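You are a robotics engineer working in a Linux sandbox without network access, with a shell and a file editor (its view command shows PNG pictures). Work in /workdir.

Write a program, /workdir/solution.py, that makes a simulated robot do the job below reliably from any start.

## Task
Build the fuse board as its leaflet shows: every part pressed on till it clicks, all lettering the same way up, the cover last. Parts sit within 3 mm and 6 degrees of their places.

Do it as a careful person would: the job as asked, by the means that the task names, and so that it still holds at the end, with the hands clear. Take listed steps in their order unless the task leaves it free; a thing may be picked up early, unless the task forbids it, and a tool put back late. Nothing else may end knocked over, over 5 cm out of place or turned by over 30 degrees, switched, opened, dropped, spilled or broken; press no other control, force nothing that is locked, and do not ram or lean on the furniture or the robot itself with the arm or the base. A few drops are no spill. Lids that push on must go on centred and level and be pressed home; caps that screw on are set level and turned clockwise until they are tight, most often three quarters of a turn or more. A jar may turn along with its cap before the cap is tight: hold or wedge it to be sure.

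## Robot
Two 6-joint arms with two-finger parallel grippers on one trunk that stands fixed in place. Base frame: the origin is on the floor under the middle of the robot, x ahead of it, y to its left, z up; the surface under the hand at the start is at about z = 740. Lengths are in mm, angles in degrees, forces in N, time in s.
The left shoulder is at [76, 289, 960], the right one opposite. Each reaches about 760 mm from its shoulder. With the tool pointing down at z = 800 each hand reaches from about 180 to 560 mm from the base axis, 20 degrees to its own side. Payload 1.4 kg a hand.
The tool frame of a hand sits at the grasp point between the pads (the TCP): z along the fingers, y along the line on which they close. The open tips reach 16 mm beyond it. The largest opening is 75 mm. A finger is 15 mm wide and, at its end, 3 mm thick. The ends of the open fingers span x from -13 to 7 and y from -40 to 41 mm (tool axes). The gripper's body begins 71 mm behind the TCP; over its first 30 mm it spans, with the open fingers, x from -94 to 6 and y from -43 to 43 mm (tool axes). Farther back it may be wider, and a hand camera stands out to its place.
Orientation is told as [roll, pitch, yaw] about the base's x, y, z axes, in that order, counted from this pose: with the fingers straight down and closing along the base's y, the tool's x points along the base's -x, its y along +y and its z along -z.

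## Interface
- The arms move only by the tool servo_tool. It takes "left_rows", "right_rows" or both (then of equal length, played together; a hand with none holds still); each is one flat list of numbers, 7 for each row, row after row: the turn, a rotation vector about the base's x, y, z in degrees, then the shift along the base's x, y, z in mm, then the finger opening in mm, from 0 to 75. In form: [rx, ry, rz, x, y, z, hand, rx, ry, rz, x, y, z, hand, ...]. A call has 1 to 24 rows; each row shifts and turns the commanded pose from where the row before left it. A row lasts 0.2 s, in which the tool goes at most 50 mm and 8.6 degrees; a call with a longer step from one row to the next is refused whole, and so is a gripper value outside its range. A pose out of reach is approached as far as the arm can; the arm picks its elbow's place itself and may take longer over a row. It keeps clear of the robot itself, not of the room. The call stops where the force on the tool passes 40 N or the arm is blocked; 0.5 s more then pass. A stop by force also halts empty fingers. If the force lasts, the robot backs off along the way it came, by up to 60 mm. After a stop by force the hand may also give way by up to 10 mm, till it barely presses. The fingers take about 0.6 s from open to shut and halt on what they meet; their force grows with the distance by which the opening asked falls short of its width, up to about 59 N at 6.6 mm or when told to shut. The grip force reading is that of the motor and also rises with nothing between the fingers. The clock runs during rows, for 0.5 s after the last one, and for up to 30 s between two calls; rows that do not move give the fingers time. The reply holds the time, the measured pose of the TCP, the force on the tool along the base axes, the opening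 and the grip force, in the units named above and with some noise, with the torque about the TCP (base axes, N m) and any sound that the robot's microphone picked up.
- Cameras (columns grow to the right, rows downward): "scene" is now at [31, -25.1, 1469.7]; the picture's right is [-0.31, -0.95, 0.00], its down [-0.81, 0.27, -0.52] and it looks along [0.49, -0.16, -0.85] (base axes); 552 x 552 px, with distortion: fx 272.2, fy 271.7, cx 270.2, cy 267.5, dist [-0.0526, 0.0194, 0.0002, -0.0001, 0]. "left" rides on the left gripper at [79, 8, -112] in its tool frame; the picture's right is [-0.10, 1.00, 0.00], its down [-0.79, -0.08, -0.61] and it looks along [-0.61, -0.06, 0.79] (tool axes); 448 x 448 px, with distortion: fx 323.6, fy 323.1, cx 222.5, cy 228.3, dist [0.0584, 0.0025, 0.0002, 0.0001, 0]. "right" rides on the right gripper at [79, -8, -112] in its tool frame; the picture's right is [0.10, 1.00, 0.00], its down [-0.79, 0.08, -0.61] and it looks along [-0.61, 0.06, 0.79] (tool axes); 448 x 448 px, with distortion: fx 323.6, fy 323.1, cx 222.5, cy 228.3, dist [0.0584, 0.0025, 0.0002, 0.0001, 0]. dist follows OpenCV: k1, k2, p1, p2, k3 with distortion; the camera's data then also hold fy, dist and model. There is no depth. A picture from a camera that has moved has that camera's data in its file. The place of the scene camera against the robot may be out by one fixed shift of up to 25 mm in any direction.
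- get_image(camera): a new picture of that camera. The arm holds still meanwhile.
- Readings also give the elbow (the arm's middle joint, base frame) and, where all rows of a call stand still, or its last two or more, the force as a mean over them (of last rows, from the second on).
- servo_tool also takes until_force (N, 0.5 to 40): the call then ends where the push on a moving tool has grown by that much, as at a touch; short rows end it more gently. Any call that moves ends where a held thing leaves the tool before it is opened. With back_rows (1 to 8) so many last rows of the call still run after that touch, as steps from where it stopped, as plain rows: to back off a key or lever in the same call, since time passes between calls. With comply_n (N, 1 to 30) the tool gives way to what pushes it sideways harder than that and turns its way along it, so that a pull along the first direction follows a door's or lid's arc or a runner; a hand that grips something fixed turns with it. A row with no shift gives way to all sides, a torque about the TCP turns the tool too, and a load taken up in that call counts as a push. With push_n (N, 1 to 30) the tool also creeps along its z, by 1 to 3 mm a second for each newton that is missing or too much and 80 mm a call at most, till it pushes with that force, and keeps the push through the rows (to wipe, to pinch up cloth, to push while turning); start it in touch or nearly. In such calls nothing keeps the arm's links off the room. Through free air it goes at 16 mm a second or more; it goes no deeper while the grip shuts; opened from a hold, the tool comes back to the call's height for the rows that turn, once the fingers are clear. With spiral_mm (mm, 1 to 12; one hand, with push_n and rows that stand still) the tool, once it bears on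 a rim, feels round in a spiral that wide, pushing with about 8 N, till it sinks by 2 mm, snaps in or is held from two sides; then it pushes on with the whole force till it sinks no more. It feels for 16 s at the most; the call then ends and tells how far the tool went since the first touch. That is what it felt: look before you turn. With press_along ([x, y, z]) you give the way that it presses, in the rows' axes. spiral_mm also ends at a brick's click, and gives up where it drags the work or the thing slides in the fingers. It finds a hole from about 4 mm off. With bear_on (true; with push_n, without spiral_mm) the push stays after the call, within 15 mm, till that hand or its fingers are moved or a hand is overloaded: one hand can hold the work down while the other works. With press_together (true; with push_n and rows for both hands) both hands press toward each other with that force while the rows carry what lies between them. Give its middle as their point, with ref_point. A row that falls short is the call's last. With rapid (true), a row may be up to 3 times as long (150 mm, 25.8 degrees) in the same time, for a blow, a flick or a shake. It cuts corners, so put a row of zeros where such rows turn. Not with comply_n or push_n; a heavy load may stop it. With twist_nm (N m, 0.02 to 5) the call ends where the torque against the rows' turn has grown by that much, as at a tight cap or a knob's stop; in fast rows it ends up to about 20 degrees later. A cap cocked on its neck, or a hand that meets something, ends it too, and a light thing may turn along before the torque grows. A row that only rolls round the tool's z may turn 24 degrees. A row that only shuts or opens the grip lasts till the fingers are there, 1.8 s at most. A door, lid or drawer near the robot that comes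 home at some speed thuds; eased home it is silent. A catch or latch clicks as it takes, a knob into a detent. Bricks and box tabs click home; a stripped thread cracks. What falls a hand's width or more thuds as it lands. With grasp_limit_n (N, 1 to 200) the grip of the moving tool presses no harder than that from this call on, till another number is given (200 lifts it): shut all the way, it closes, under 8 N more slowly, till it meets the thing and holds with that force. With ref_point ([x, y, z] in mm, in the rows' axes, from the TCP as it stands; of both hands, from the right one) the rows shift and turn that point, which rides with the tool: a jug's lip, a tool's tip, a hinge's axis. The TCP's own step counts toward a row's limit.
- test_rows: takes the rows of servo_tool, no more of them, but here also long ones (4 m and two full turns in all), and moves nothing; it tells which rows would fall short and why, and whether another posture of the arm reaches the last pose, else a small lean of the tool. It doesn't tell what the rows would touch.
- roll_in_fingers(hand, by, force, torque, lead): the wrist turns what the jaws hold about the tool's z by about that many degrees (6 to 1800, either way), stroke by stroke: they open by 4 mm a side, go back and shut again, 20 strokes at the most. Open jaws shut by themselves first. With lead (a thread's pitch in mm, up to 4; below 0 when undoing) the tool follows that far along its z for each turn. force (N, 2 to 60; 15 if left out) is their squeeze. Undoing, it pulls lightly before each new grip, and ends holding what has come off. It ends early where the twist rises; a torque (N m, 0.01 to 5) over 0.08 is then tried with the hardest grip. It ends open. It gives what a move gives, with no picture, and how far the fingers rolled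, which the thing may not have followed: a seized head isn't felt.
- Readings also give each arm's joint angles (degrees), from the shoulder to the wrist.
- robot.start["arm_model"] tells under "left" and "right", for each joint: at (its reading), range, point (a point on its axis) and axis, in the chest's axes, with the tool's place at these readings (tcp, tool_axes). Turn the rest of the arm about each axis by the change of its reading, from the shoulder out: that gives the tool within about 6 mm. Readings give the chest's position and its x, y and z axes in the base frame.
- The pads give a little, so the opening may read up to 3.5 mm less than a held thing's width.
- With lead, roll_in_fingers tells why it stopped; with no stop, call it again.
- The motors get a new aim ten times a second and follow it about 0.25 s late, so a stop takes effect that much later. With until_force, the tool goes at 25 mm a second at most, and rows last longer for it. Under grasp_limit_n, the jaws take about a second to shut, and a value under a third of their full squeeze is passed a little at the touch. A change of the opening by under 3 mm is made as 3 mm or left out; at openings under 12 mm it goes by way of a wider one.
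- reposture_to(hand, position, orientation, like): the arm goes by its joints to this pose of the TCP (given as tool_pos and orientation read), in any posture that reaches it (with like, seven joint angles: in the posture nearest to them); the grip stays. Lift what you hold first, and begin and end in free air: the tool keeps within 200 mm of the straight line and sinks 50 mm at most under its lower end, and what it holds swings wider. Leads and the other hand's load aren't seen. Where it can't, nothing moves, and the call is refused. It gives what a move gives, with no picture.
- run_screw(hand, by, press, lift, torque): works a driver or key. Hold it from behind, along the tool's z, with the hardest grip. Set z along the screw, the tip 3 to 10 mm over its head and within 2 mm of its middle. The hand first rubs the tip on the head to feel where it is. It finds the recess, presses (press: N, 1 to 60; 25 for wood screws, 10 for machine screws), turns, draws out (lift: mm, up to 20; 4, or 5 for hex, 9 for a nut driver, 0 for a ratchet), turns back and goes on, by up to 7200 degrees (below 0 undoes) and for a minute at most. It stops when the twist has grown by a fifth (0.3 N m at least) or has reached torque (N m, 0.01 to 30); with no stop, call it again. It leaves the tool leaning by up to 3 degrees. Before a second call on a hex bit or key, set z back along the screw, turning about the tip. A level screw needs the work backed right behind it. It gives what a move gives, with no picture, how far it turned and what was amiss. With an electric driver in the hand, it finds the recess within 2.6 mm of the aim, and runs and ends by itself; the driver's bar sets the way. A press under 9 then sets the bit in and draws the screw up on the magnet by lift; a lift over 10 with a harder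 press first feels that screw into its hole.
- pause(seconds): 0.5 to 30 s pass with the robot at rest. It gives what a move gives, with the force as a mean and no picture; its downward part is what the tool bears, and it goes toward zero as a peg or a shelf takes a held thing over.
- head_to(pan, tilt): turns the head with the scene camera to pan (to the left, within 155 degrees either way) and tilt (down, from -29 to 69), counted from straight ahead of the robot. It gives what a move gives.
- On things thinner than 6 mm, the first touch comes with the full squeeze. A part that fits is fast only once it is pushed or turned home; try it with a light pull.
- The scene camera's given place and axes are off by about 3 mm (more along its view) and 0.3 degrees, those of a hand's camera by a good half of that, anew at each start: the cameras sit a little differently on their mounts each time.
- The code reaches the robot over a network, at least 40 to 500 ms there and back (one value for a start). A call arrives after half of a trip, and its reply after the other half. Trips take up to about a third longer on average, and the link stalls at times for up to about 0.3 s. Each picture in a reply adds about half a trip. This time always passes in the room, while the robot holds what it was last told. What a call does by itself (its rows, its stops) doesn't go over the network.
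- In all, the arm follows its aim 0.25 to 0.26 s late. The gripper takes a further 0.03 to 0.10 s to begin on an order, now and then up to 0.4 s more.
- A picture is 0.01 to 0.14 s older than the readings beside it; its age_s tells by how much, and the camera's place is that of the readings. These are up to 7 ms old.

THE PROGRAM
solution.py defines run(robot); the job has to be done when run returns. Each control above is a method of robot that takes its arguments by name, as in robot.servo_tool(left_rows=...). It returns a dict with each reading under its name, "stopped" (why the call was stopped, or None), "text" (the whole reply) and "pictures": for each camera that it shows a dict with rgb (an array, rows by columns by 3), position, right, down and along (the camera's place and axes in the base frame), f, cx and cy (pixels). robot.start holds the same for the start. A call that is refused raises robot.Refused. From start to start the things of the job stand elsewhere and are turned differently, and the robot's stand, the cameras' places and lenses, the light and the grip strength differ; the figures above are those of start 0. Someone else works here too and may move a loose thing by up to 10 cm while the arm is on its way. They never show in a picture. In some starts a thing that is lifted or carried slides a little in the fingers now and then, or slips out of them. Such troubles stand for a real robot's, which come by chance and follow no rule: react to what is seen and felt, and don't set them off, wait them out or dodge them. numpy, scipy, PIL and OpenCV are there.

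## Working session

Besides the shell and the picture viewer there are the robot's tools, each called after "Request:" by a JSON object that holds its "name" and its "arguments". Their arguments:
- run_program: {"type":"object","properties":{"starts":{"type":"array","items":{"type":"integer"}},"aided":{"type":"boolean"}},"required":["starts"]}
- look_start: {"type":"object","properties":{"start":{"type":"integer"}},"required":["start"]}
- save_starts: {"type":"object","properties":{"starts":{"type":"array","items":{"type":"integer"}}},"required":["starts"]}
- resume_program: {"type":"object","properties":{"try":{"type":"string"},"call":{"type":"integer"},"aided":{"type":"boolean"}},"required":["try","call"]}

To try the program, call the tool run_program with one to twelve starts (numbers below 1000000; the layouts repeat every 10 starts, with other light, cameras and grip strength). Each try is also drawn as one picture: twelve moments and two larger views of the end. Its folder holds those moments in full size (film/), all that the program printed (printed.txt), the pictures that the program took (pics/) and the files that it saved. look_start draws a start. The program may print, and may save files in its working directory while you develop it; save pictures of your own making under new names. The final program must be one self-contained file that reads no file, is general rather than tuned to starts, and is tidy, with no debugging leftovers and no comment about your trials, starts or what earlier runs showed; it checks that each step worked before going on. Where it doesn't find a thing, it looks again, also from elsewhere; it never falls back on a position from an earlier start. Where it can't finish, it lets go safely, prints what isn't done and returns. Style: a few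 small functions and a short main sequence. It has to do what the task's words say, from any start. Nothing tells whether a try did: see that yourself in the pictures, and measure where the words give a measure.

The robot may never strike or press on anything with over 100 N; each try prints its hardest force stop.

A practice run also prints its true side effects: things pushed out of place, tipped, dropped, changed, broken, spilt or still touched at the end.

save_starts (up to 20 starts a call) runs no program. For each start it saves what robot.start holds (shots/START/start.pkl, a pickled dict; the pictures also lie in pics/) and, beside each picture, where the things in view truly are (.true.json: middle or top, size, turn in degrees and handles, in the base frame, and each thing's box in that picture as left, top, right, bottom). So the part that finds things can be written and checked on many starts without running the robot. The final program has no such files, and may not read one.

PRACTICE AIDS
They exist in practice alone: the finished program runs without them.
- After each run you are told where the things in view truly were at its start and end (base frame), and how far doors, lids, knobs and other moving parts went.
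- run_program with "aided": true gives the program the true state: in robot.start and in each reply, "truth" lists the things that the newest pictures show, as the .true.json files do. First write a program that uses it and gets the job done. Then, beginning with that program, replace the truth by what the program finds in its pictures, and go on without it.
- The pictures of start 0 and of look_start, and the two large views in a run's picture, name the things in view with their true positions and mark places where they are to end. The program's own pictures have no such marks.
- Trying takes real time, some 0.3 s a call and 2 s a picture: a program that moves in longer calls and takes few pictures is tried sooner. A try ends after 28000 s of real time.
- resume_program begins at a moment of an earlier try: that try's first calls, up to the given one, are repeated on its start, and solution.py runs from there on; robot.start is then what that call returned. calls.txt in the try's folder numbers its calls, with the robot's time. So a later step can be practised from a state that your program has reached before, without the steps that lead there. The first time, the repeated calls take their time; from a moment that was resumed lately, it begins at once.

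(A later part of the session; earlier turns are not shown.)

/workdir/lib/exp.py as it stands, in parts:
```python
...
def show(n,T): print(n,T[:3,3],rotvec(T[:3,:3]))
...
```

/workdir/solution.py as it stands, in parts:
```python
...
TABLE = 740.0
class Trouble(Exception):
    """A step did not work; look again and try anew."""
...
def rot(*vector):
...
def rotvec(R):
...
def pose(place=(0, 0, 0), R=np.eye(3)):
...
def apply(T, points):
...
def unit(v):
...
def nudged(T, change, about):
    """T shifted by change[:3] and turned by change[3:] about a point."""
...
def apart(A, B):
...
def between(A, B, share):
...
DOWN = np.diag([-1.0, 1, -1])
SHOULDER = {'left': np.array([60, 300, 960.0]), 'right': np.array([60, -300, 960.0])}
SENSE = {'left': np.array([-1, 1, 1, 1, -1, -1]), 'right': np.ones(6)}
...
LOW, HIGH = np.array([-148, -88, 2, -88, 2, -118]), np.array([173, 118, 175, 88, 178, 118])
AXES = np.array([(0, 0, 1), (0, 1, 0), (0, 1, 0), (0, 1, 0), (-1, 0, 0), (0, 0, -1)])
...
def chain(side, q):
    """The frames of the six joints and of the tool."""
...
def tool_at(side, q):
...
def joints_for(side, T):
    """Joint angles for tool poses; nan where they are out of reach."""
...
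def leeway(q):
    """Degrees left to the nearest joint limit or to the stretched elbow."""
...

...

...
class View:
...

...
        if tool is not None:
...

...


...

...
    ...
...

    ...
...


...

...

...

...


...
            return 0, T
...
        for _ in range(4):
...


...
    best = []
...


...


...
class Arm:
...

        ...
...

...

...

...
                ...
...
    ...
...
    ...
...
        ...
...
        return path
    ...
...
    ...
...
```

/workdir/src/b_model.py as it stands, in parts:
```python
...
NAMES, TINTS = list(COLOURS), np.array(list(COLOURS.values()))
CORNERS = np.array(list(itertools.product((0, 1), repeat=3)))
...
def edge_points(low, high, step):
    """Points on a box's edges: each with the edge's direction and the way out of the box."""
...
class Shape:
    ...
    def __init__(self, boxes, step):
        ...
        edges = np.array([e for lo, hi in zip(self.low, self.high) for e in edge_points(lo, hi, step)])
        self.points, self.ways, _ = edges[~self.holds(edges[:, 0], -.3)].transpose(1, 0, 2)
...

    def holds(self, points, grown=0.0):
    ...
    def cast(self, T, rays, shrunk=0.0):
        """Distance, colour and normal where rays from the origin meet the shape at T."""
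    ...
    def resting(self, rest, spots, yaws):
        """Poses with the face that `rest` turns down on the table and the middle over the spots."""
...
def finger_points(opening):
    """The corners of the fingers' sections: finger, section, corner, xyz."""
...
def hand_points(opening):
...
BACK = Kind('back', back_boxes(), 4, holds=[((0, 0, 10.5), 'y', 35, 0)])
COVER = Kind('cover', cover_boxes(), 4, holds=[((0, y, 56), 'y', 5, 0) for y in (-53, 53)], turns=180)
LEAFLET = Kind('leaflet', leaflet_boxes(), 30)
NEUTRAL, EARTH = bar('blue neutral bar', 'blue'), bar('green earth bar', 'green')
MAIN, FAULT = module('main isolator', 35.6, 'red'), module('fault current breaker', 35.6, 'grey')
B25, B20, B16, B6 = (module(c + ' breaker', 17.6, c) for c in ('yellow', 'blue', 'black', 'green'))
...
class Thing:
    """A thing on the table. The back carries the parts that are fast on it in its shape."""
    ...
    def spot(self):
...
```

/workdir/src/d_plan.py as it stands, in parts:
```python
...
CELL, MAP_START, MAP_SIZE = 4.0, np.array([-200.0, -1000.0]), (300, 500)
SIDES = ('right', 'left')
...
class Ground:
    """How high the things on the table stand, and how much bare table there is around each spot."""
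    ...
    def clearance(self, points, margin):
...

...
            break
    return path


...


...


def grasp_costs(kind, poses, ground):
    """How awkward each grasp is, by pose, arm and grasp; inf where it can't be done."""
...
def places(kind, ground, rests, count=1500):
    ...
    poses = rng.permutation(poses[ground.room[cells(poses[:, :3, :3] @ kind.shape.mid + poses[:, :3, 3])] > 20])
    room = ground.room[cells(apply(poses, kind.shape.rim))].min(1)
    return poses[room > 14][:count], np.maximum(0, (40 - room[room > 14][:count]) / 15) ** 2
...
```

```bash
cd /workdir; cat > src/c_vision.py <<'E'
from b_model import *
# ---------------------------------------------------------------- pictures and fitting a shape to their edges

CONTRAST = np.array([1, 3, 1.5], np.float32)


class View:
    """An undistorted picture as log brightness, greenness and warmth; the hand in it is masked."""

    def __init__(self, picture, tool=None, opening=75):
        self.focal = np.array([picture['f'], picture.get('fy', picture['f'])])
        self.centre, self.size = np.array([picture['cx'], picture['cy']]), np.array(picture['rgb'].shape[1::-1])
        lens = np.vstack([np.column_stack([np.diag(self.focal), self.centre]), (0, 0, 1)])
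        source, _ = cv2.initUndistortRectifyMap(lens, np.array(picture.get('dist', np.zeros(5)), float), None, lens,
                                                tuple(self.size), cv2.CV_32FC2)
        rgb = cv2.remap(np.array(picture['rgb']), source, None, cv2.INTER_CUBIC, borderMode=cv2.BORDER_REPLICATE)
        r, g, b = cv2.split(np.log(np.float32(rgb) + 10))
        self.tints = cv2.merge([.3 * r + .5 * g + .2 * b, g - (r + b) / 2, (r - b) / 2])
        u, _, v = np.linalg.svd(np.column_stack([picture['right'], picture['down'], picture['along']]))
        self.T, self.slopes = pose(picture['position'], u @ v), {}
        free = np.uint8(((source > 3) & (source < self.size - 4)).all(-1))
        if tool is not None:
            free[325:] = 0
            for finger in self.project(tool, finger_points(opening)):
                for sections in zip(finger, finger[1:]):
                    cv2.fillConvexPoly(free, cv2.convexHull(np.int32(np.vstack(sections).round())), 0)
        self.free = cv2.erode(free, np.ones((7, 7), np.uint8)) > 0

    def pixels(self, points):
        return points[..., :2] / np.maximum(points[..., 2:], 1) * self.focal + self.centre

    def project(self, T, points):
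        return self.pixels(apply(inv(self.T) @ T, points))

    def rays(self, pixels):
        return unit(np.concatenate([(pixels - self.centre) / self.focal, np.ones(pixels.shape[:-1] + (1,))], -1))

    def at(self, image, pixels):
        index = np.clip(pixels.round(), 0, self.size - 1).astype(int)
        return image[index[..., 1], index[..., 0]]

    def gradient(self, blur):
        if blur not in self.slopes:
            smooth = np.dstack([cv2.GaussianBlur(self.tints[..., 0], (0, 0), blur),
                                cv2.GaussianBlur(self.tints[..., 1:], (0, 0), max(blur, 1.2))]) * CONTRAST
            self.slopes[blur] = [cv2.Sobel(smooth, -1, *d, scale=max(blur, 1) / 8) * self.free[..., None]
                                 for d in ((1, 0), (0, 1))]
        return self.slopes[blur]


def colour_steps(view, scene, pixels, normals):
    """The change of tint that the shapes should show across pixels, and whether its sign of brightness is sure."""
    rays = view.rays(np.vstack([pixels + .3 * normals, pixels - .3 * normals]))
    depth, colour, facing = np.full(len(rays), 1e4), np.zeros(len(rays), int), np.tile(view.T[2, :3], (len(rays), 1))
    for shape, T in scene:
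        hit = shape.cast(T, rays)
        nearer = hit[0] < depth
        depth[nearer], colour[nearer], facing[nearer] = (h[nearer] for h in hit)
    lit = TINTS[colour] - np.outer(1 - np.clip(facing @ view.T[2, :3], 0, 1), (.6, 0, 0))
    step, gap, turn, outline = (np.subtract(*np.split(a, 2)) for a in (lit * CONTRAST, depth, facing, np.sign(colour)))
    bend = (abs(turn).sum(1) > .5) | (abs(gap) > 4)
    sure = (abs(step[:, 0]) > .45) & (outline == 0)
    step[:, 0] = np.where(sure, step[:, 0], np.where(outline, .4, .3 * bend + abs(step[:, 0])))
    return step, sure


class Edges:
    """The points on a shape's edges that a view should show."""

    def __init__(self, view, shape, T, others=(), most=600):
        scene = [(s, inv(view.T) @ U) for s, U in [(shape, T), *others]]
        points, ways = apply(scene[0][1], shape.points), shape.ways @ scene[0][1][:3, :3].T
        shown = thinned(np.flatnonzero((points[:, 2] > 30) & view.at(view.free, view.pixels(points))), 5 * most)
        for s, U in scene:
            shown = shown[s.cast(U, unit(points[shown]), .05)[0] > norm(points[shown], axis=1) - .6]
        pixels = view.pixels(points[shown])
        along = view.pixels(points[shown] + ways[shown]) - pixels
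        normals = unit(along)[:, ::-1] * (-1, 1)
        step, sure = colour_steps(view, scene, pixels, normals)
        weight = np.minimum(norm(step, axis=1) / .6, 1) * norm(along, axis=1) * points[shown, 2] / view.focal[0]
        kept = thinned(np.flatnonzero(weight > .2), most)
        self.view, self.points, self.sure = view, shape.points[shown[kept]], sure[kept]
        self.normals, self.step, self.weight = np.float32(normals[kept]), np.float32(unit(step[kept])), weight[kept]
        self.vote = self.weight / np.sqrt(abs(self.normals @ self.normals.T) ** 8 @ self.weight + 5)
        self.vote /= self.vote.sum() + 1

    def answer(self, pixels, blur):
        """How well, and how strongly, the picture shows each edge at the pixels tried for it."""
        gx, gy = (cv2.remap(g, np.float32(pixels), None, cv2.INTER_LINEAR) for g in self.view.gradient(blur))
        across = gx * self.normals[:, :1, None] + gy * self.normals[:, 1:, None]
        across[~self.sure, :, 0] = abs(across[~self.sure, :, 0])
        strength = np.einsum('ijk,ik->ij', across, self.step)
        return strength / np.sqrt(np.einsum('ijk,ijk->ij', gx, gx) + np.einsum('ijk,ijk->ij', gy, gy) + .0012), strength

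    def score(self, T):
        return self.vote @ self.answer(self.view.project(T, self.points)[:, None], 1)[0][:, 0] if len(self.vote) else 0

    def trace(self, T, reach, blur):
        """Where the picture shows each edge, and how much that counts."""
        pixels, steps = self.view.project(T, self.points), np.arange(-reach, reach + .1, .5)
        match, strength = self.answer(pixels[:, None] + steps[:, None] * self.normals[:, None], blur)
        peak = (strength[:, 1:-1] >= strength[:, :-2]) & (strength[:, 1:-1] > strength[:, 2:])
        merit = peak * (match * np.clip(strength / .08, 0, 2) ** .3 * np.exp(-.5 * (steps / reach) ** 2))[:, 1:-1]
        every, best = np.arange(len(pixels)), merit.argmax(1) + 1
        before, top, after = (strength[every, best + k] for k in (-1, 0, 1))
        offset = steps[best] + .25 * np.clip((before - after) / np.minimum(before - 2 * top + after, -1e-6), -1, 1)
        return pixels + offset[:, None] * self.normals, (merit.max(1) > .25) * match[every, best] ** 2 * self.weight


def thinned(index, most):
    return index if len(index) <= most else index[np.linspace(0, len(index) - 1, most).astype(int)]


class Guess:
    """A pose, and how far it may be off along and about the axes of a frame."""

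    def __init__(self, T, frame, doubt):
        self.T, self.frame, self.doubt = T, frame, np.array(doubt, float)

    def moved(self, change):
        return self.frame @ pose(change[:3], rot(*change[3:])) @ inv(self.frame) @ self.T

    def change_to(self, T):
        move = inv(self.frame) @ T @ inv(self.T) @ self.frame
        return np.r_[move[:3, 3], rotvec(move[:3, :3])]


def refine(view, shape, T, guess, others=()):
    """The score and pose after pulling the shape's edges onto the picture's."""
    change = guess.change_to(T)
    for reach, blur in ((5, 1.5), (3, 1), (2, .7), (2, .7)):
        edges = Edges(view, shape, guess.moved(change), others)
        if len(edges.points) < 12:
            return 0, T
        found, weight = edges.trace(guess.moved(change), reach, blur)
        for _ in range(4):
            miss, *varied = (((view.project(guess.moved(change + d), edges.points) - found) * edges.normals).sum(1)
                             for d in np.vstack([np.zeros(6), .01 * np.eye(6)]))
            rates = (np.array(varied) - miss) / .01
            pull = rates * weight / (1 + (4 * miss / reach) ** 2) ** 2 * min(2, 160 / len(miss))
            change -= np.linalg.solve(pull @ rates.T + np.diag(guess.doubt ** -2), pull @ miss + change / guess.doubt ** 2)
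    return edges.score(guess.moved(change)), guess.moved(change)


def sweep(view, shape, T, span, others, coarse):
    """The likeliest poses near T, found by sliding the shape's edges over the picture by up to `span` pixels."""
    edges, middle, eye, found = Edges(view, shape, T, others, 200), apply(T, shape.mid), view.T[:3, 3], []
    ticks = np.arange(-span, span + 1, 2.0)
    slides = np.stack(np.meshgrid(ticks, ticks), -1)
    for turn, farther in itertools.product((-coarse, 0, coarse), repeat=2) if len(edges.points) >= 12 else ():
        U = nudged(T, np.r_[(middle - eye) * farther / 100, 0, 0, turn], middle)
        scores = edges.vote @ edges.answer(view.project(U, edges.points)[:, None] + slides.reshape(-1, 2), 1.5)[0]
        scores = scores.reshape(len(ticks), -1)
        peaks = scores >= cv2.dilate(scores, np.ones((3, 3)))
        found += [(score, slide, U) for score, slide in zip(scores[peaks], slides[peaks])]
    best = []
    for _, slide, U in sorted(found, key=lambda f: -f[0]):
        if len(best) < 3 and all(abs(slide - other).max() > 3 for other, _ in best):
            old, new = view.rays(view.project(U, shape.mid) + np.array([(0, 0), slide])) @ view.T[:3, :3].T
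            best.append((slide, nudged(U, np.r_[0, 0, 0, np.degrees(np.cross(old, new))], eye)))
    return [U for _, U in best]


def match(view, shape, guess, span, others=()):
    """The score and pose of the best fit near the guess."""
    starts = sweep(view, shape, guess.T, span, others, min(3.5, span / 5))
    return max([(0, guess.T)] + [refine(view, shape, T, guess, others) for T in starts], key=lambda fit: fit[0])
E
cat > src/e_arm.py <<'E'
from c_vision import *
from d_plan import *
# ---------------------------------------------------------------- moving an arm

PARK = {'left': pose((240, 450, 1000), rot(0, 0, 30) @ DOWN), 'right': pose((240, -450, 1000), rot(0, 0, -30) @ DOWN)}
STIFFNESS = np.radians([80e3, 83e3, 76e3, 10e3, 10e3, 10e3])
JOINTS = np.arange(6)


class Arm:
    """An arm with soft joints. Each joint is aimed past its goal by the lag that its friction causes."""

    def __init__(self, robot, side):
        self.robot, self.side, self.opening, self.held, self.moves = robot, side, 75.0, None, 0
        self.lag = np.array([(-.4, -2, -1.15, -1.07, -1.3, -1.05), (.4, 1.5, .55, 1.07, 1.17, 1.05)])
        self.note(robot.start)
        self.reset()

    def note(self, reply):
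        turn = Rotation.from_euler('xyz', reply[self.side + '_orientation'], degrees=True)
        self.T = pose(reply[self.side + '_tool_pos'], turn.as_matrix() @ DOWN)
        self.q, self.width = joints_for(self.side, self.T), reply[self.side + '_width']
        self.reply = reply

    def reset(self):
        """Makes the commanded pose known by sending the arm to where it is."""
        self.aim = self.q
        self.note(self.robot.reposture_to(hand=self.side, position=list(self.reply[self.side + '_tool_pos']),
                                          orientation=list(self.reply[self.side + '_orientation'])))

    def send(self, aims):
        """Runs the command through the given joint angles, and returns what was heard and told."""
        rows, told, aims = [], '', np.clip(aims, LOW + .5, HIGH - .5)
        for A, B in itertools.pairwise(tool_at(self.side, q) for q in [self.aim, *aims]):
            count = int(max(np.divide(apart(A, B), (48, 8.3)))) + 1
            rows += [[*rotvec(B[:3, :3] @ A[:3, :3].T) / count, *(B - A)[:3, 3] / count, self.opening]] * count
        for first in range(0, len(rows), 24):
            self.note(self.robot.servo_tool(**{self.side + '_rows': np.ravel(rows[first:first + 24]).tolist()}))
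            told += self.reply['text']
            if self.reply['stopped']:
                self.aim = self.q
                raise Trouble(f'the {self.side} arm stopped: {self.reply["stopped"]}')
        self.aim = aims[-1]
        return told

    def follow(self, path, learn=True):
        """Moves the joints along a path; in free air the lags are learnt from where they end."""
        at, aim, aims, way = self.q, self.aim, [], np.zeros(6)
        for q in path:
            moving = abs(q - at) > .06
            turning = moving & (np.sign(q - at) != way)
            way = np.where(moving, np.sign(q - at), way)
            lag = self.lag[np.int32(way > 0), JOINTS]
            if not aims:
                aims.append(np.where(turning, at + .8 * lag, aim))
            at, aim = np.where(moving, q, at), np.where(moving, q + lag, aim)
            aims.append(aim)
        told = self.send(aims + [aim])
        if learn:
            self.moves += 1
            self.lag[np.int32(way > 0), JOINTS] += np.clip(at - self.q, -1, 1) * abs(way) * (.2 + .6 / self.moves)
        return told

    def straight(self, T, step):
        count = int(max(np.divide(apart(self.T, T), (step, step / 3)))) + 1
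        path = joints_for(self.side, np.array([between(self.T, T, k / count) for k in range(1, count + 1)]))
        if leeway(path).min() < -1:
            raise Trouble(f'the {self.side} arm does not reach there')
        return path

    def line(self, T, step=12, learn=True):
        return self.follow(self.straight(T, step), learn)

    def travel(self, T, ground):
        """Goes to a pose by the lowest way that clears the things on the table."""
        points = hand_points(self.opening)
        if self.held:
            points = np.vstack([points, apply(self.held[1], self.held[0].shape.rim)])
        self.follow(route(self.side, self.T, T, points, ground))

    def grip(self, opening):
        self.opening = opening
        return self.send([self.aim] * 2)

    def torque_shift(self, force, point):
        """How far to aim the joints past where they are to push with a force at a point."""
        frames = np.array(chain(self.side, self.q)[:6])
        axes = np.einsum('ijk,ik->ij', frames[:, :3, :3], AXES) * SENSE[self.side][:, None]
        return np.cross(axes, point - frames[:, :3, 3]) @ force / STIFFNESS

    def look(self):
        return View(self.robot.get_image(camera=self.side)['pictures'][self.side], self.T, self.width)
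E
python3 - <<'E'
import re
s=open('/workdir/src/b_model.py').read()
s=s.replace("""        self.points, self.ways, _ = edges[~self.holds(edges[:, 0], -.3)].transpose(1, 0, 2)
""","""        self.points, self.ways, _ = edges[~self.holds(edges[:, 0], -.3)].transpose(1, 0, 2)
        self.rim = np.array([e[0] for e in edge_points(*self.bounds, 20)] + list(np.where(CORNERS, *self.bounds)))
""")
open('/workdir/src/b_model.py','w').write(s)
s=open('/workdir/src/d_plan.py').read()
s=s.replace("""    low, high = kind.shape.bounds
    outline = np.array([e[0] for e in edge_points(low, high, 20)] + list(np.where(CORNERS, high, low)))
""","").replace("apply(poses, outline)","apply(poses, kind.shape.rim)")
s=s.replace('''def grasp_costs(''','''def lifted(side, T, height):
    """Joint angles on the way straight up from T, with the tool leaning outward as far as the reach calls for."""
    across = np.cross(unit((T[:3, 3] - SHOULDER[side]) * (1, 1, 0)), (0, 0, 1))
    shares = np.linspace(0, 1, int(height / 25) + 2)
    for lean in range(0, 60, 6):
        tools = [nudged(T, k * np.r_[0, 0, height, lean * across], T[:3, 3]) for k in shares]
        path = joints_for(side, np.array(tools))
        if leeway(path).min() >= min(3, leeway(path[0]) - 1):
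            break
    return path


def route(side, start, goal, points, ground):
    """Joint angles that lead up, across and down, with the given points of the tool clear of the ground."""
    floors = [apply(T, points)[:, 2].min() for T in (start, goal)]
    for level in np.arange(min(floors), TABLE + 300, 15):
        up, down = (lifted(side, T, max(0, level - floor)) for T, floor in zip((start, goal), floors))
        if np.isfinite(up).all() and np.isfinite(down).all():
            count = int(max(abs(down[-1] - up[-1]) / (4, 4, 4, 7, 7, 8))) + 2
            tools = np.array([tool_at(side, q) for q in np.linspace(up[-1], down[-1], 3 * count)])
            if ground.clearance(apply(tools, points), 16).min() > 12:
                return np.vstack([up[1:], np.linspace(up[-1], down[-1], count), down[::-1]])
    raise Trouble(f'the {side} arm finds no clear way')


def viewpoints(point, distance, ground):
    """Arms and tool poses from which a hand's camera sees a point, the handiest first."""
    turns = np.array(list(itertools.product(range(0, 360, 15), range(-40, 41, 10), range(-40, 41, 10))))
    tools = np.tile(pose(point), (len(turns), 1, 1))
    tools[:, :3, :3] = Rotation.from_euler('ZYX', turns, degrees=True).as_matrix() @ DOWN
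    tools = tools @ pose((15, 0, -distance))
    steep = unit(apply(tools, np.array([(79, 0, -112)]))[:, 0] - point)[:, 2]
    clear = ground.clearance(apply(tools, hand_points(75)), 16) > 20
    free = np.array([leeway(joints_for(side, tools)) for side in SIDES])
    far = np.array([[norm(point - SHOULDER[side])] for side in SIDES])
    costs = np.where(clear & (free > 4), 15 * (1 - steep) + np.maximum(0, 1 - free / 35) ** 2 * 3 + far / 150, np.inf)
    order = np.argsort(costs, None)[:np.isfinite(costs).sum()]
    return [(SIDES[k // len(tools)], tools[k % len(tools)]) for k in order]


def grasp_costs(''',1)
open('/workdir/src/d_plan.py','w').write(s)
E
python3 --version
cat > build.py <<'E'
"""build.py [tail files...]: joins src/*.py (and dev tails) into solution.py"""
import glob,re,sys
parts=[]
for f in sorted(glob.glob('/workdir/src/?_*.py')):
    s=re.sub(r'^from [a-z]_\w+ import \*\n','',open(f).read(),flags=re.M)
    parts.append(s.strip('\n'))
for f in sys.argv[1:]: parts.append(re.sub(r'^from [a-z]_\w+ import \*\n','',open(f).read(),flags=re.M).strip('\n'))
open('/workdir/solution.py','w').write('\n\n\n'.join(parts)+'\n')
compile(open('/workdir/solution.py').read(),'solution.py','exec')
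print('built',sum(p.count('\n')+3 for p in parts),'lines')
E
mkdir -p dev; cat > dev/truth.py <<'E'
from b_model import *
KIND={'fuse board back':BACK,'fuse board cover':COVER,'blue neutral bar':NEUTRAL,'green earth bar':EARTH,'main isolator':MAIN,'fault current breaker':FAULT,'yellow lever breaker':B25,'blue lever breaker':B20,'black lever breaker':B16,'green lever breaker':B6,'fuse board leaflet':LEAFLET}
np.set_printoptions(precision=1,suppress=True,linewidth=170)
def true_pose(k,o):
    rest=np.eye(3);yaw=o['yaw']
    if o['tilt']>60:
        if k in(NEUTRAL,EARTH):rest=rot(90,0,0)
        else:rest=rot(0,-90,0);yaw+=180
    return k.shape.resting(rest,np.array([o['centre'][:2]]),[yaw])[0]
def true_things(truth):
    return [Thing(KIND[o['name']],true_pose(KIND[o['name']],o)) for o in truth if o['name'] in KIND]
def yaw_of(T): return np.degrees(np.arctan2(T[1,0],T[0,0]))
def six(T): return np.r_[T[:3,3],rotvec(T[:3,:3])]
E
cat > dev/gather.py <<'E'
import pickle
def run(robot):
    log=[]
    arms={s:Arm(robot,s) for s in SIDES}
    none=np.zeros(MAP_SIZE,bool)
    for a in arms.values(): a.travel(PARK[a.side],Ground([],none))
    robot.head_to(pan=-15,tilt=55)
    r=robot.get_image(camera='scene');log.append(dict(cam='scene',pic=r['pictures']['scene'],truth=r['truth']))
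    things=true_things(r['truth']);ground=Ground(things,none);last=None
    rng=np.random.default_rng(int(r['pictures']['scene']['f']*100))
    print(len(things))
    try:
      for t in sorted(things,key=lambda t:t.spot[1]):
        if t.kind is LEAFLET: continue
        side,T=viewpoints(apply(t.T,t.shape.mid)+np.r_[rng.normal(0,12,2),0],170 if t.kind in(BACK,COVER) else 110,ground)[0]
        if last and last!=side: arms[last].travel(PARK[last],ground)
        a=arms[side];last=side
        a.travel(T,ground)
        print(t.kind.name,side,T[:3,3],joints_for(side,T),(a.q-joints_for(side,T)).round(2).tolist())
        r=robot.get_image(camera=side);log.append(dict(cam=side,pic=r['pictures'][side],truth=r['truth'],tool=a.T,width=a.width,kind=t.kind.name,T=t.T))
      for a in arms.values(): print(a.lag.round(2).tolist())
    finally: pickle.dump(log,open('log.pkl','wb'))
E
python3 build.py dev/truth.py dev/gather.py
```

```text
Python 3.13.15
built 758 lines
```

Request:
{"name": "run_program", "arguments": {"starts": [20,21], "aided": true}}

```text
start 20: the program ran to its end; ended at 112 s after 42 calls; force stops 0; side effects: none; picture: runs/015_start20/film.png
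truly, at the start (base frame, mm): fuse board back middle [454.0, -106.0, 752.0], turned 174.0 degrees; blue neutral bar middle [355.0, -254.0, 746.0], turned 179.0 degrees; green earth bar middle [474.0, -263.0, 746.0], turned -151.0 degrees; main isolator middle [581.0, -471.0, 758.0], turned -115.0 degrees; fault current breaker middle [586.0, -358.0, 758.0], turned 96.0 degrees; yellow lever breaker middle [358.0, 87.0, 778.0], turned -67.0 degrees; blue lever breaker middle [517.0, 88.0, 778.0], turned -87.0 degrees; black lever breaker middle [508.0, 35.0, 778.0], turned -103.0 degrees; black lever breaker middle [382.0, 20.0, 778.0], turned -101.0 degrees; green lever breaker middle [594.0, 204.0, 778.0], turned -80.0 degrees; green lever breaker middle [441.0, 187.0, 778.0], turned -61.0 degrees; fuse board cover middle [370.0, -433.0, 771.0], turned -88.0 degrees; screw foot middle [405.0, 410.0, 766.0], turned -90.0 degrees; screw foot middle [405.0, 330.0, 766.0], turned -90.0 degrees; thick pine block middle [445.0, 370.0, 753.0], turned -90.0 degrees; screw foot middle [485.0, 410.0, 766.0], turned -90.0 degrees
truly, at the end (base frame, mm): fuse board back middle [454.0, -106.0, 752.0], turned 174.0 degrees; blue neutral bar middle [355.0, -254.0, 746.0], turned 179.0 degrees; green earth bar middle [474.0, -263.0, 746.0], turned -151.0 degrees; main isolator middle [581.0, -471.0, 758.0], turned -115.0 degrees; fault current breaker middle [586.0, -358.0, 758.0], turned 96.0 degrees; yellow lever breaker middle [358.0, 87.0, 778.0], turned -67.0 degrees; blue lever breaker middle [517.0, 88.0, 778.0], turned -87.0 degrees; black lever breaker middle [508.0, 35.0, 778.0], turned -103.0 degrees; black lever breaker middle [382.0, 20.0, 778.0], turned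 -101.0 degrees; green lever breaker middle [594.0, 204.0, 778.0], turned -80.0 degrees; green lever breaker middle [441.0, 187.0, 778.0], turned -61.0 degrees; fuse board cover middle [370.0, -433.0, 771.0], turned -88.0 degrees; leg socket middle [580.0, 317.0, 759.0], turned -93.0 degrees; screw foot middle [485.0, 330.0, 766.0], turned -90.0 degrees; screw foot middle [405.0, 330.0, 766.0], turned -90.0 degrees; thick pine block middle [445.0, 370.0, 753.0], turned -90.0 degrees
12
main isolator right [ 542.1 -493.8  864.7] [-32.9  51.4  63.4  55.6  69.8  90.6] [0.07, 0.14, -0.27, 0.38, -0.17, 0.1]
cover right [ 384.6 -396.1  936.4] [  0.4  13.4 105.4  61.4 110.  -89.6] [0.18, 0.04, 0.18, -0.19, 0.1, 0.08]
fault current breaker right [ 557.8 -383.6  864.7] [-20.9  49.   67.6  54.9  69.3  87.4] [0.12, -0.65, 1.13, -0.62, -0.28, 0.21]
green earth bar right [ 467.6 -250.1  854.5] [ 20.8  37.3  89.9  54.9 109.9 -83.9] [0.02, 0.86, -0.23, 0.15, -0.08, 0.09]
blue neutral bar right [ 346.4 -263.7  854.5] [-12.2  15.8 122.9  45.7  70.5  77. ] [0.23, 0.57, 0.1, 0.12, -0.14, 0.04]
back right [ 458.  -145.3  914.5] [ 7.7 28.3 90.6 53.2 69.1 85.9] [0.16, -0.28, 0.74, -0.9, -0.21, 0.25]
black breaker left [357.4  -9.1 880.8] [ 62.5  38.2  86.6  56.6 120.  -87.1] [0.19, 0.14, -0.12, -0.3, 0.21, -0.58]
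black breaker left [483.9   6.7 884.9] [ 45.6  47.9  65.1  56.6 109.8 -93. ] [-0.43, -0.12, 0.35, -0.19, -0.28, -0.45]
yellow breaker left [328.3  70.7 886.5] [ 56.4  25.  101.5  57.5 109.6 -77.9] [-0.12, 0.56, -0.3, 1.18, 0.33, 0.1]
blue breaker left [505.8 118.  884.9] [10.3 41.3 76.6 53.2 69.5 88.7] [0.15, 0.03, 0.04, -0.13, -0.08, 0.17]
green breaker left [426.8 226.6 886.5] [ -3.9  26.1 100.   55.4  70.   85.9] [0.3, 0.51, 0.16, -0.37, 0.22, 0.18]
green breaker left [557.7 166.2 879.3] [ 28.4  46.4  73.6  47.6 119.2 -97.5] [-0.11, 0.3, -0.36, 0.5, 0.09, -0.15]
[[-0.28, -1.55, -1.58, -1.08, -1.01, -0.7], [0.24, 1.57, 0.87, 1.05, 0.98, 0.84]]
[[-0.4, -1.55, -1.24, -1.02, -0.95, -0.59], [0.38, 1.38, 0.92, 0.79, 0.85, 0.69]]

start 21: the program ran to its end; ended at 111 s after 42 calls; force stops 0; side effects: none; picture: runs/015_start21/film.png
truly, at the start (base frame, mm): fuse board back middle [473.0, -194.0, 752.0], turned -92.0 degrees; blue neutral bar middle [498.0, -413.0, 746.0], turned 82.0 degrees; green earth bar middle [554.0, 128.0, 746.0], turned 30.0 degrees; main isolator middle [630.0, -574.0, 758.0], turned 95.0 degrees; fault current breaker middle [590.0, -383.0, 758.0], turned 140.0 degrees; yellow lever breaker middle [361.0, 28.0, 778.0], turned -103.0 degrees; blue lever breaker middle [501.0, 53.0, 778.0], turned -99.0 degrees; black lever breaker middle [606.0, -44.0, 778.0], turned -73.0 degrees; black lever breaker middle [466.0, -6.0, 778.0], turned -79.0 degrees; green lever breaker middle [691.0, 60.0, 778.0], turned -64.0 degrees; green lever breaker middle [340.0, 114.0, 778.0], turned -104.0 degrees; fuse board cover middle [364.0, -456.0, 771.0], turned -75.0 degrees; screw foot middle [405.0, 360.0, 766.0],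 turned -90.0 degrees; screw foot middle [405.0, 280.0, 766.0], turned -90.0 degrees; screw foot middle [485.0, 360.0, 766.0], turned -90.0 degrees; thick pine block middle [445.0, 320.0, 753.0], turned -90.0 degrees
truly, at the end (base frame, mm): fuse board back middle [473.0, -194.0, 752.0], turned -92.0 degrees; blue neutral bar middle [498.0, -413.0, 746.0], turned 82.0 degrees; green earth bar middle [554.0, 128.0, 746.0], turned 30.0 degrees; main isolator middle [630.0, -574.0, 758.0], turned 95.0 degrees; fault current breaker middle [590.0, -383.0, 758.0], turned 140.0 degrees; yellow lever breaker middle [361.0, 28.0, 778.0], turned -103.0 degrees; blue lever breaker middle [501.0, 53.0, 778.0], turned -99.0 degrees; black lever breaker middle [606.0, -44.0, 778.0], turned -73.0 degrees; black lever breaker middle [466.0, -6.0, 778.0], turned -79.0 degrees; green lever breaker middle [691.0, 60.0, 778.0], turned -64.0 degrees; green lever breaker middle [340.0, 114.0, 778.0], turned -104.0 degrees; fuse board cover middle [364.0, -456.0, 771.0], turned -75.0 degrees; screw foot middle [485.0, 280.0, 766.0], turned -90.0 degrees; leg socket middle [580.0, 267.0, 759.0], turned -93.0 degrees; screw foot middle [405.0, 280.0, 766.0], turned -90.0 degrees; thick pine block middle [445.0, 320.0, 753.0], turned -90.0 degrees
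12
main isolator right [ 586.9 -524.9  854.8] [-11.   57.1  61.8  40.3 119.5 -97. ] [0.23, -0.28, 0.65, 0.15, -0.25, 0.01]
cover right [ 341.7 -415.4  934. ] [ -2.8   2.5 119.1  52.3 111.5 -80.8] [0.13, -0.59, 0.14, 0.0, -0.31, 0.03]
blue neutral bar right [ 501.9 -434.9  854.5] [-29.2  45.7  75.3  58.7  70.   90.8] [-0.11, 0.35, -0.44, 0.02, 0.0, -0.08]
fault current breaker right [ 551.8 -361.5  864.7] [  4.4  45.9  73.3  51.8 110.4 -89. ] [-0.35, 0.43, -0.69, -0.19, -0.1, -0.18]
back right [ 434.2 -244.6  914.5] [ -6.9  17.6 105.8  48.4  69.2  86.3] [-0.09, 0.38, -0.08, -0.15, -0.1, -0.12]
black breaker right [560.2 -72.7 875. ] [11.9 48.8 72.6 37.3 60.8 97.9] [0.29, 0.14, 0.15, 0.11, 0.31, 0.21]
black breaker right [434.  -11.7 884.9] [ 49.8  39.1  80.3  51.7 110.5 -88.6] [-0.14, 0.3, -0.02, -0.04, 0.15, -0.17]
yellow breaker left [370.8  54.1 886.5] [24.1 31.7 91.2 59.2 70.1 83.7] [0.4, 0.47, 0.27, -0.05, 0.07, 0.14]
blue breaker left [433.6  31.  879.3] [ 51.2  38.4  87.4  46.2 120.5 -88.7] [-0.17, -0.17, -0.16, 0.18, 0.16, -0.34]
green breaker left [632.5  43.2 868. ] [  34.9   63.4   50.6   34.5  118.3 -101.5] [-0.04, -0.68, 0.23, 0.24, -0.15, -0.08]
green breaker left [334.7 100.5 886.5] [ 52.7  20.6 107.9  54.3 109.8 -81.9] [0.04, 0.27, 0.08, -0.05, -0.04, 0.05]
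green earth bar left [505.4 108.5 852.9] [ 35.1  44.5  78.5  48.2 110.5 -88.2] [-0.21, -0.08, 0.13, -0.44, 0.27, -0.38]
[[-0.21, -1.42, -1.14, -1.06, -1.19, -0.75], [0.3, 1.39, 0.94, 1.01, 1.16, 1.04]]
[[-0.21, -1.36, -1.4, -1.07, -0.99, -0.77], [0.25, 1.59, 0.75, 1.05, 1.03, 0.99]]
```

```bash
cd /workdir; sed -i '/print(/{s/print(.*)$/pass/}' dev/gather.py; python3 build.py dev/truth.py dev/gather.py
```

```text
built 758 lines
```

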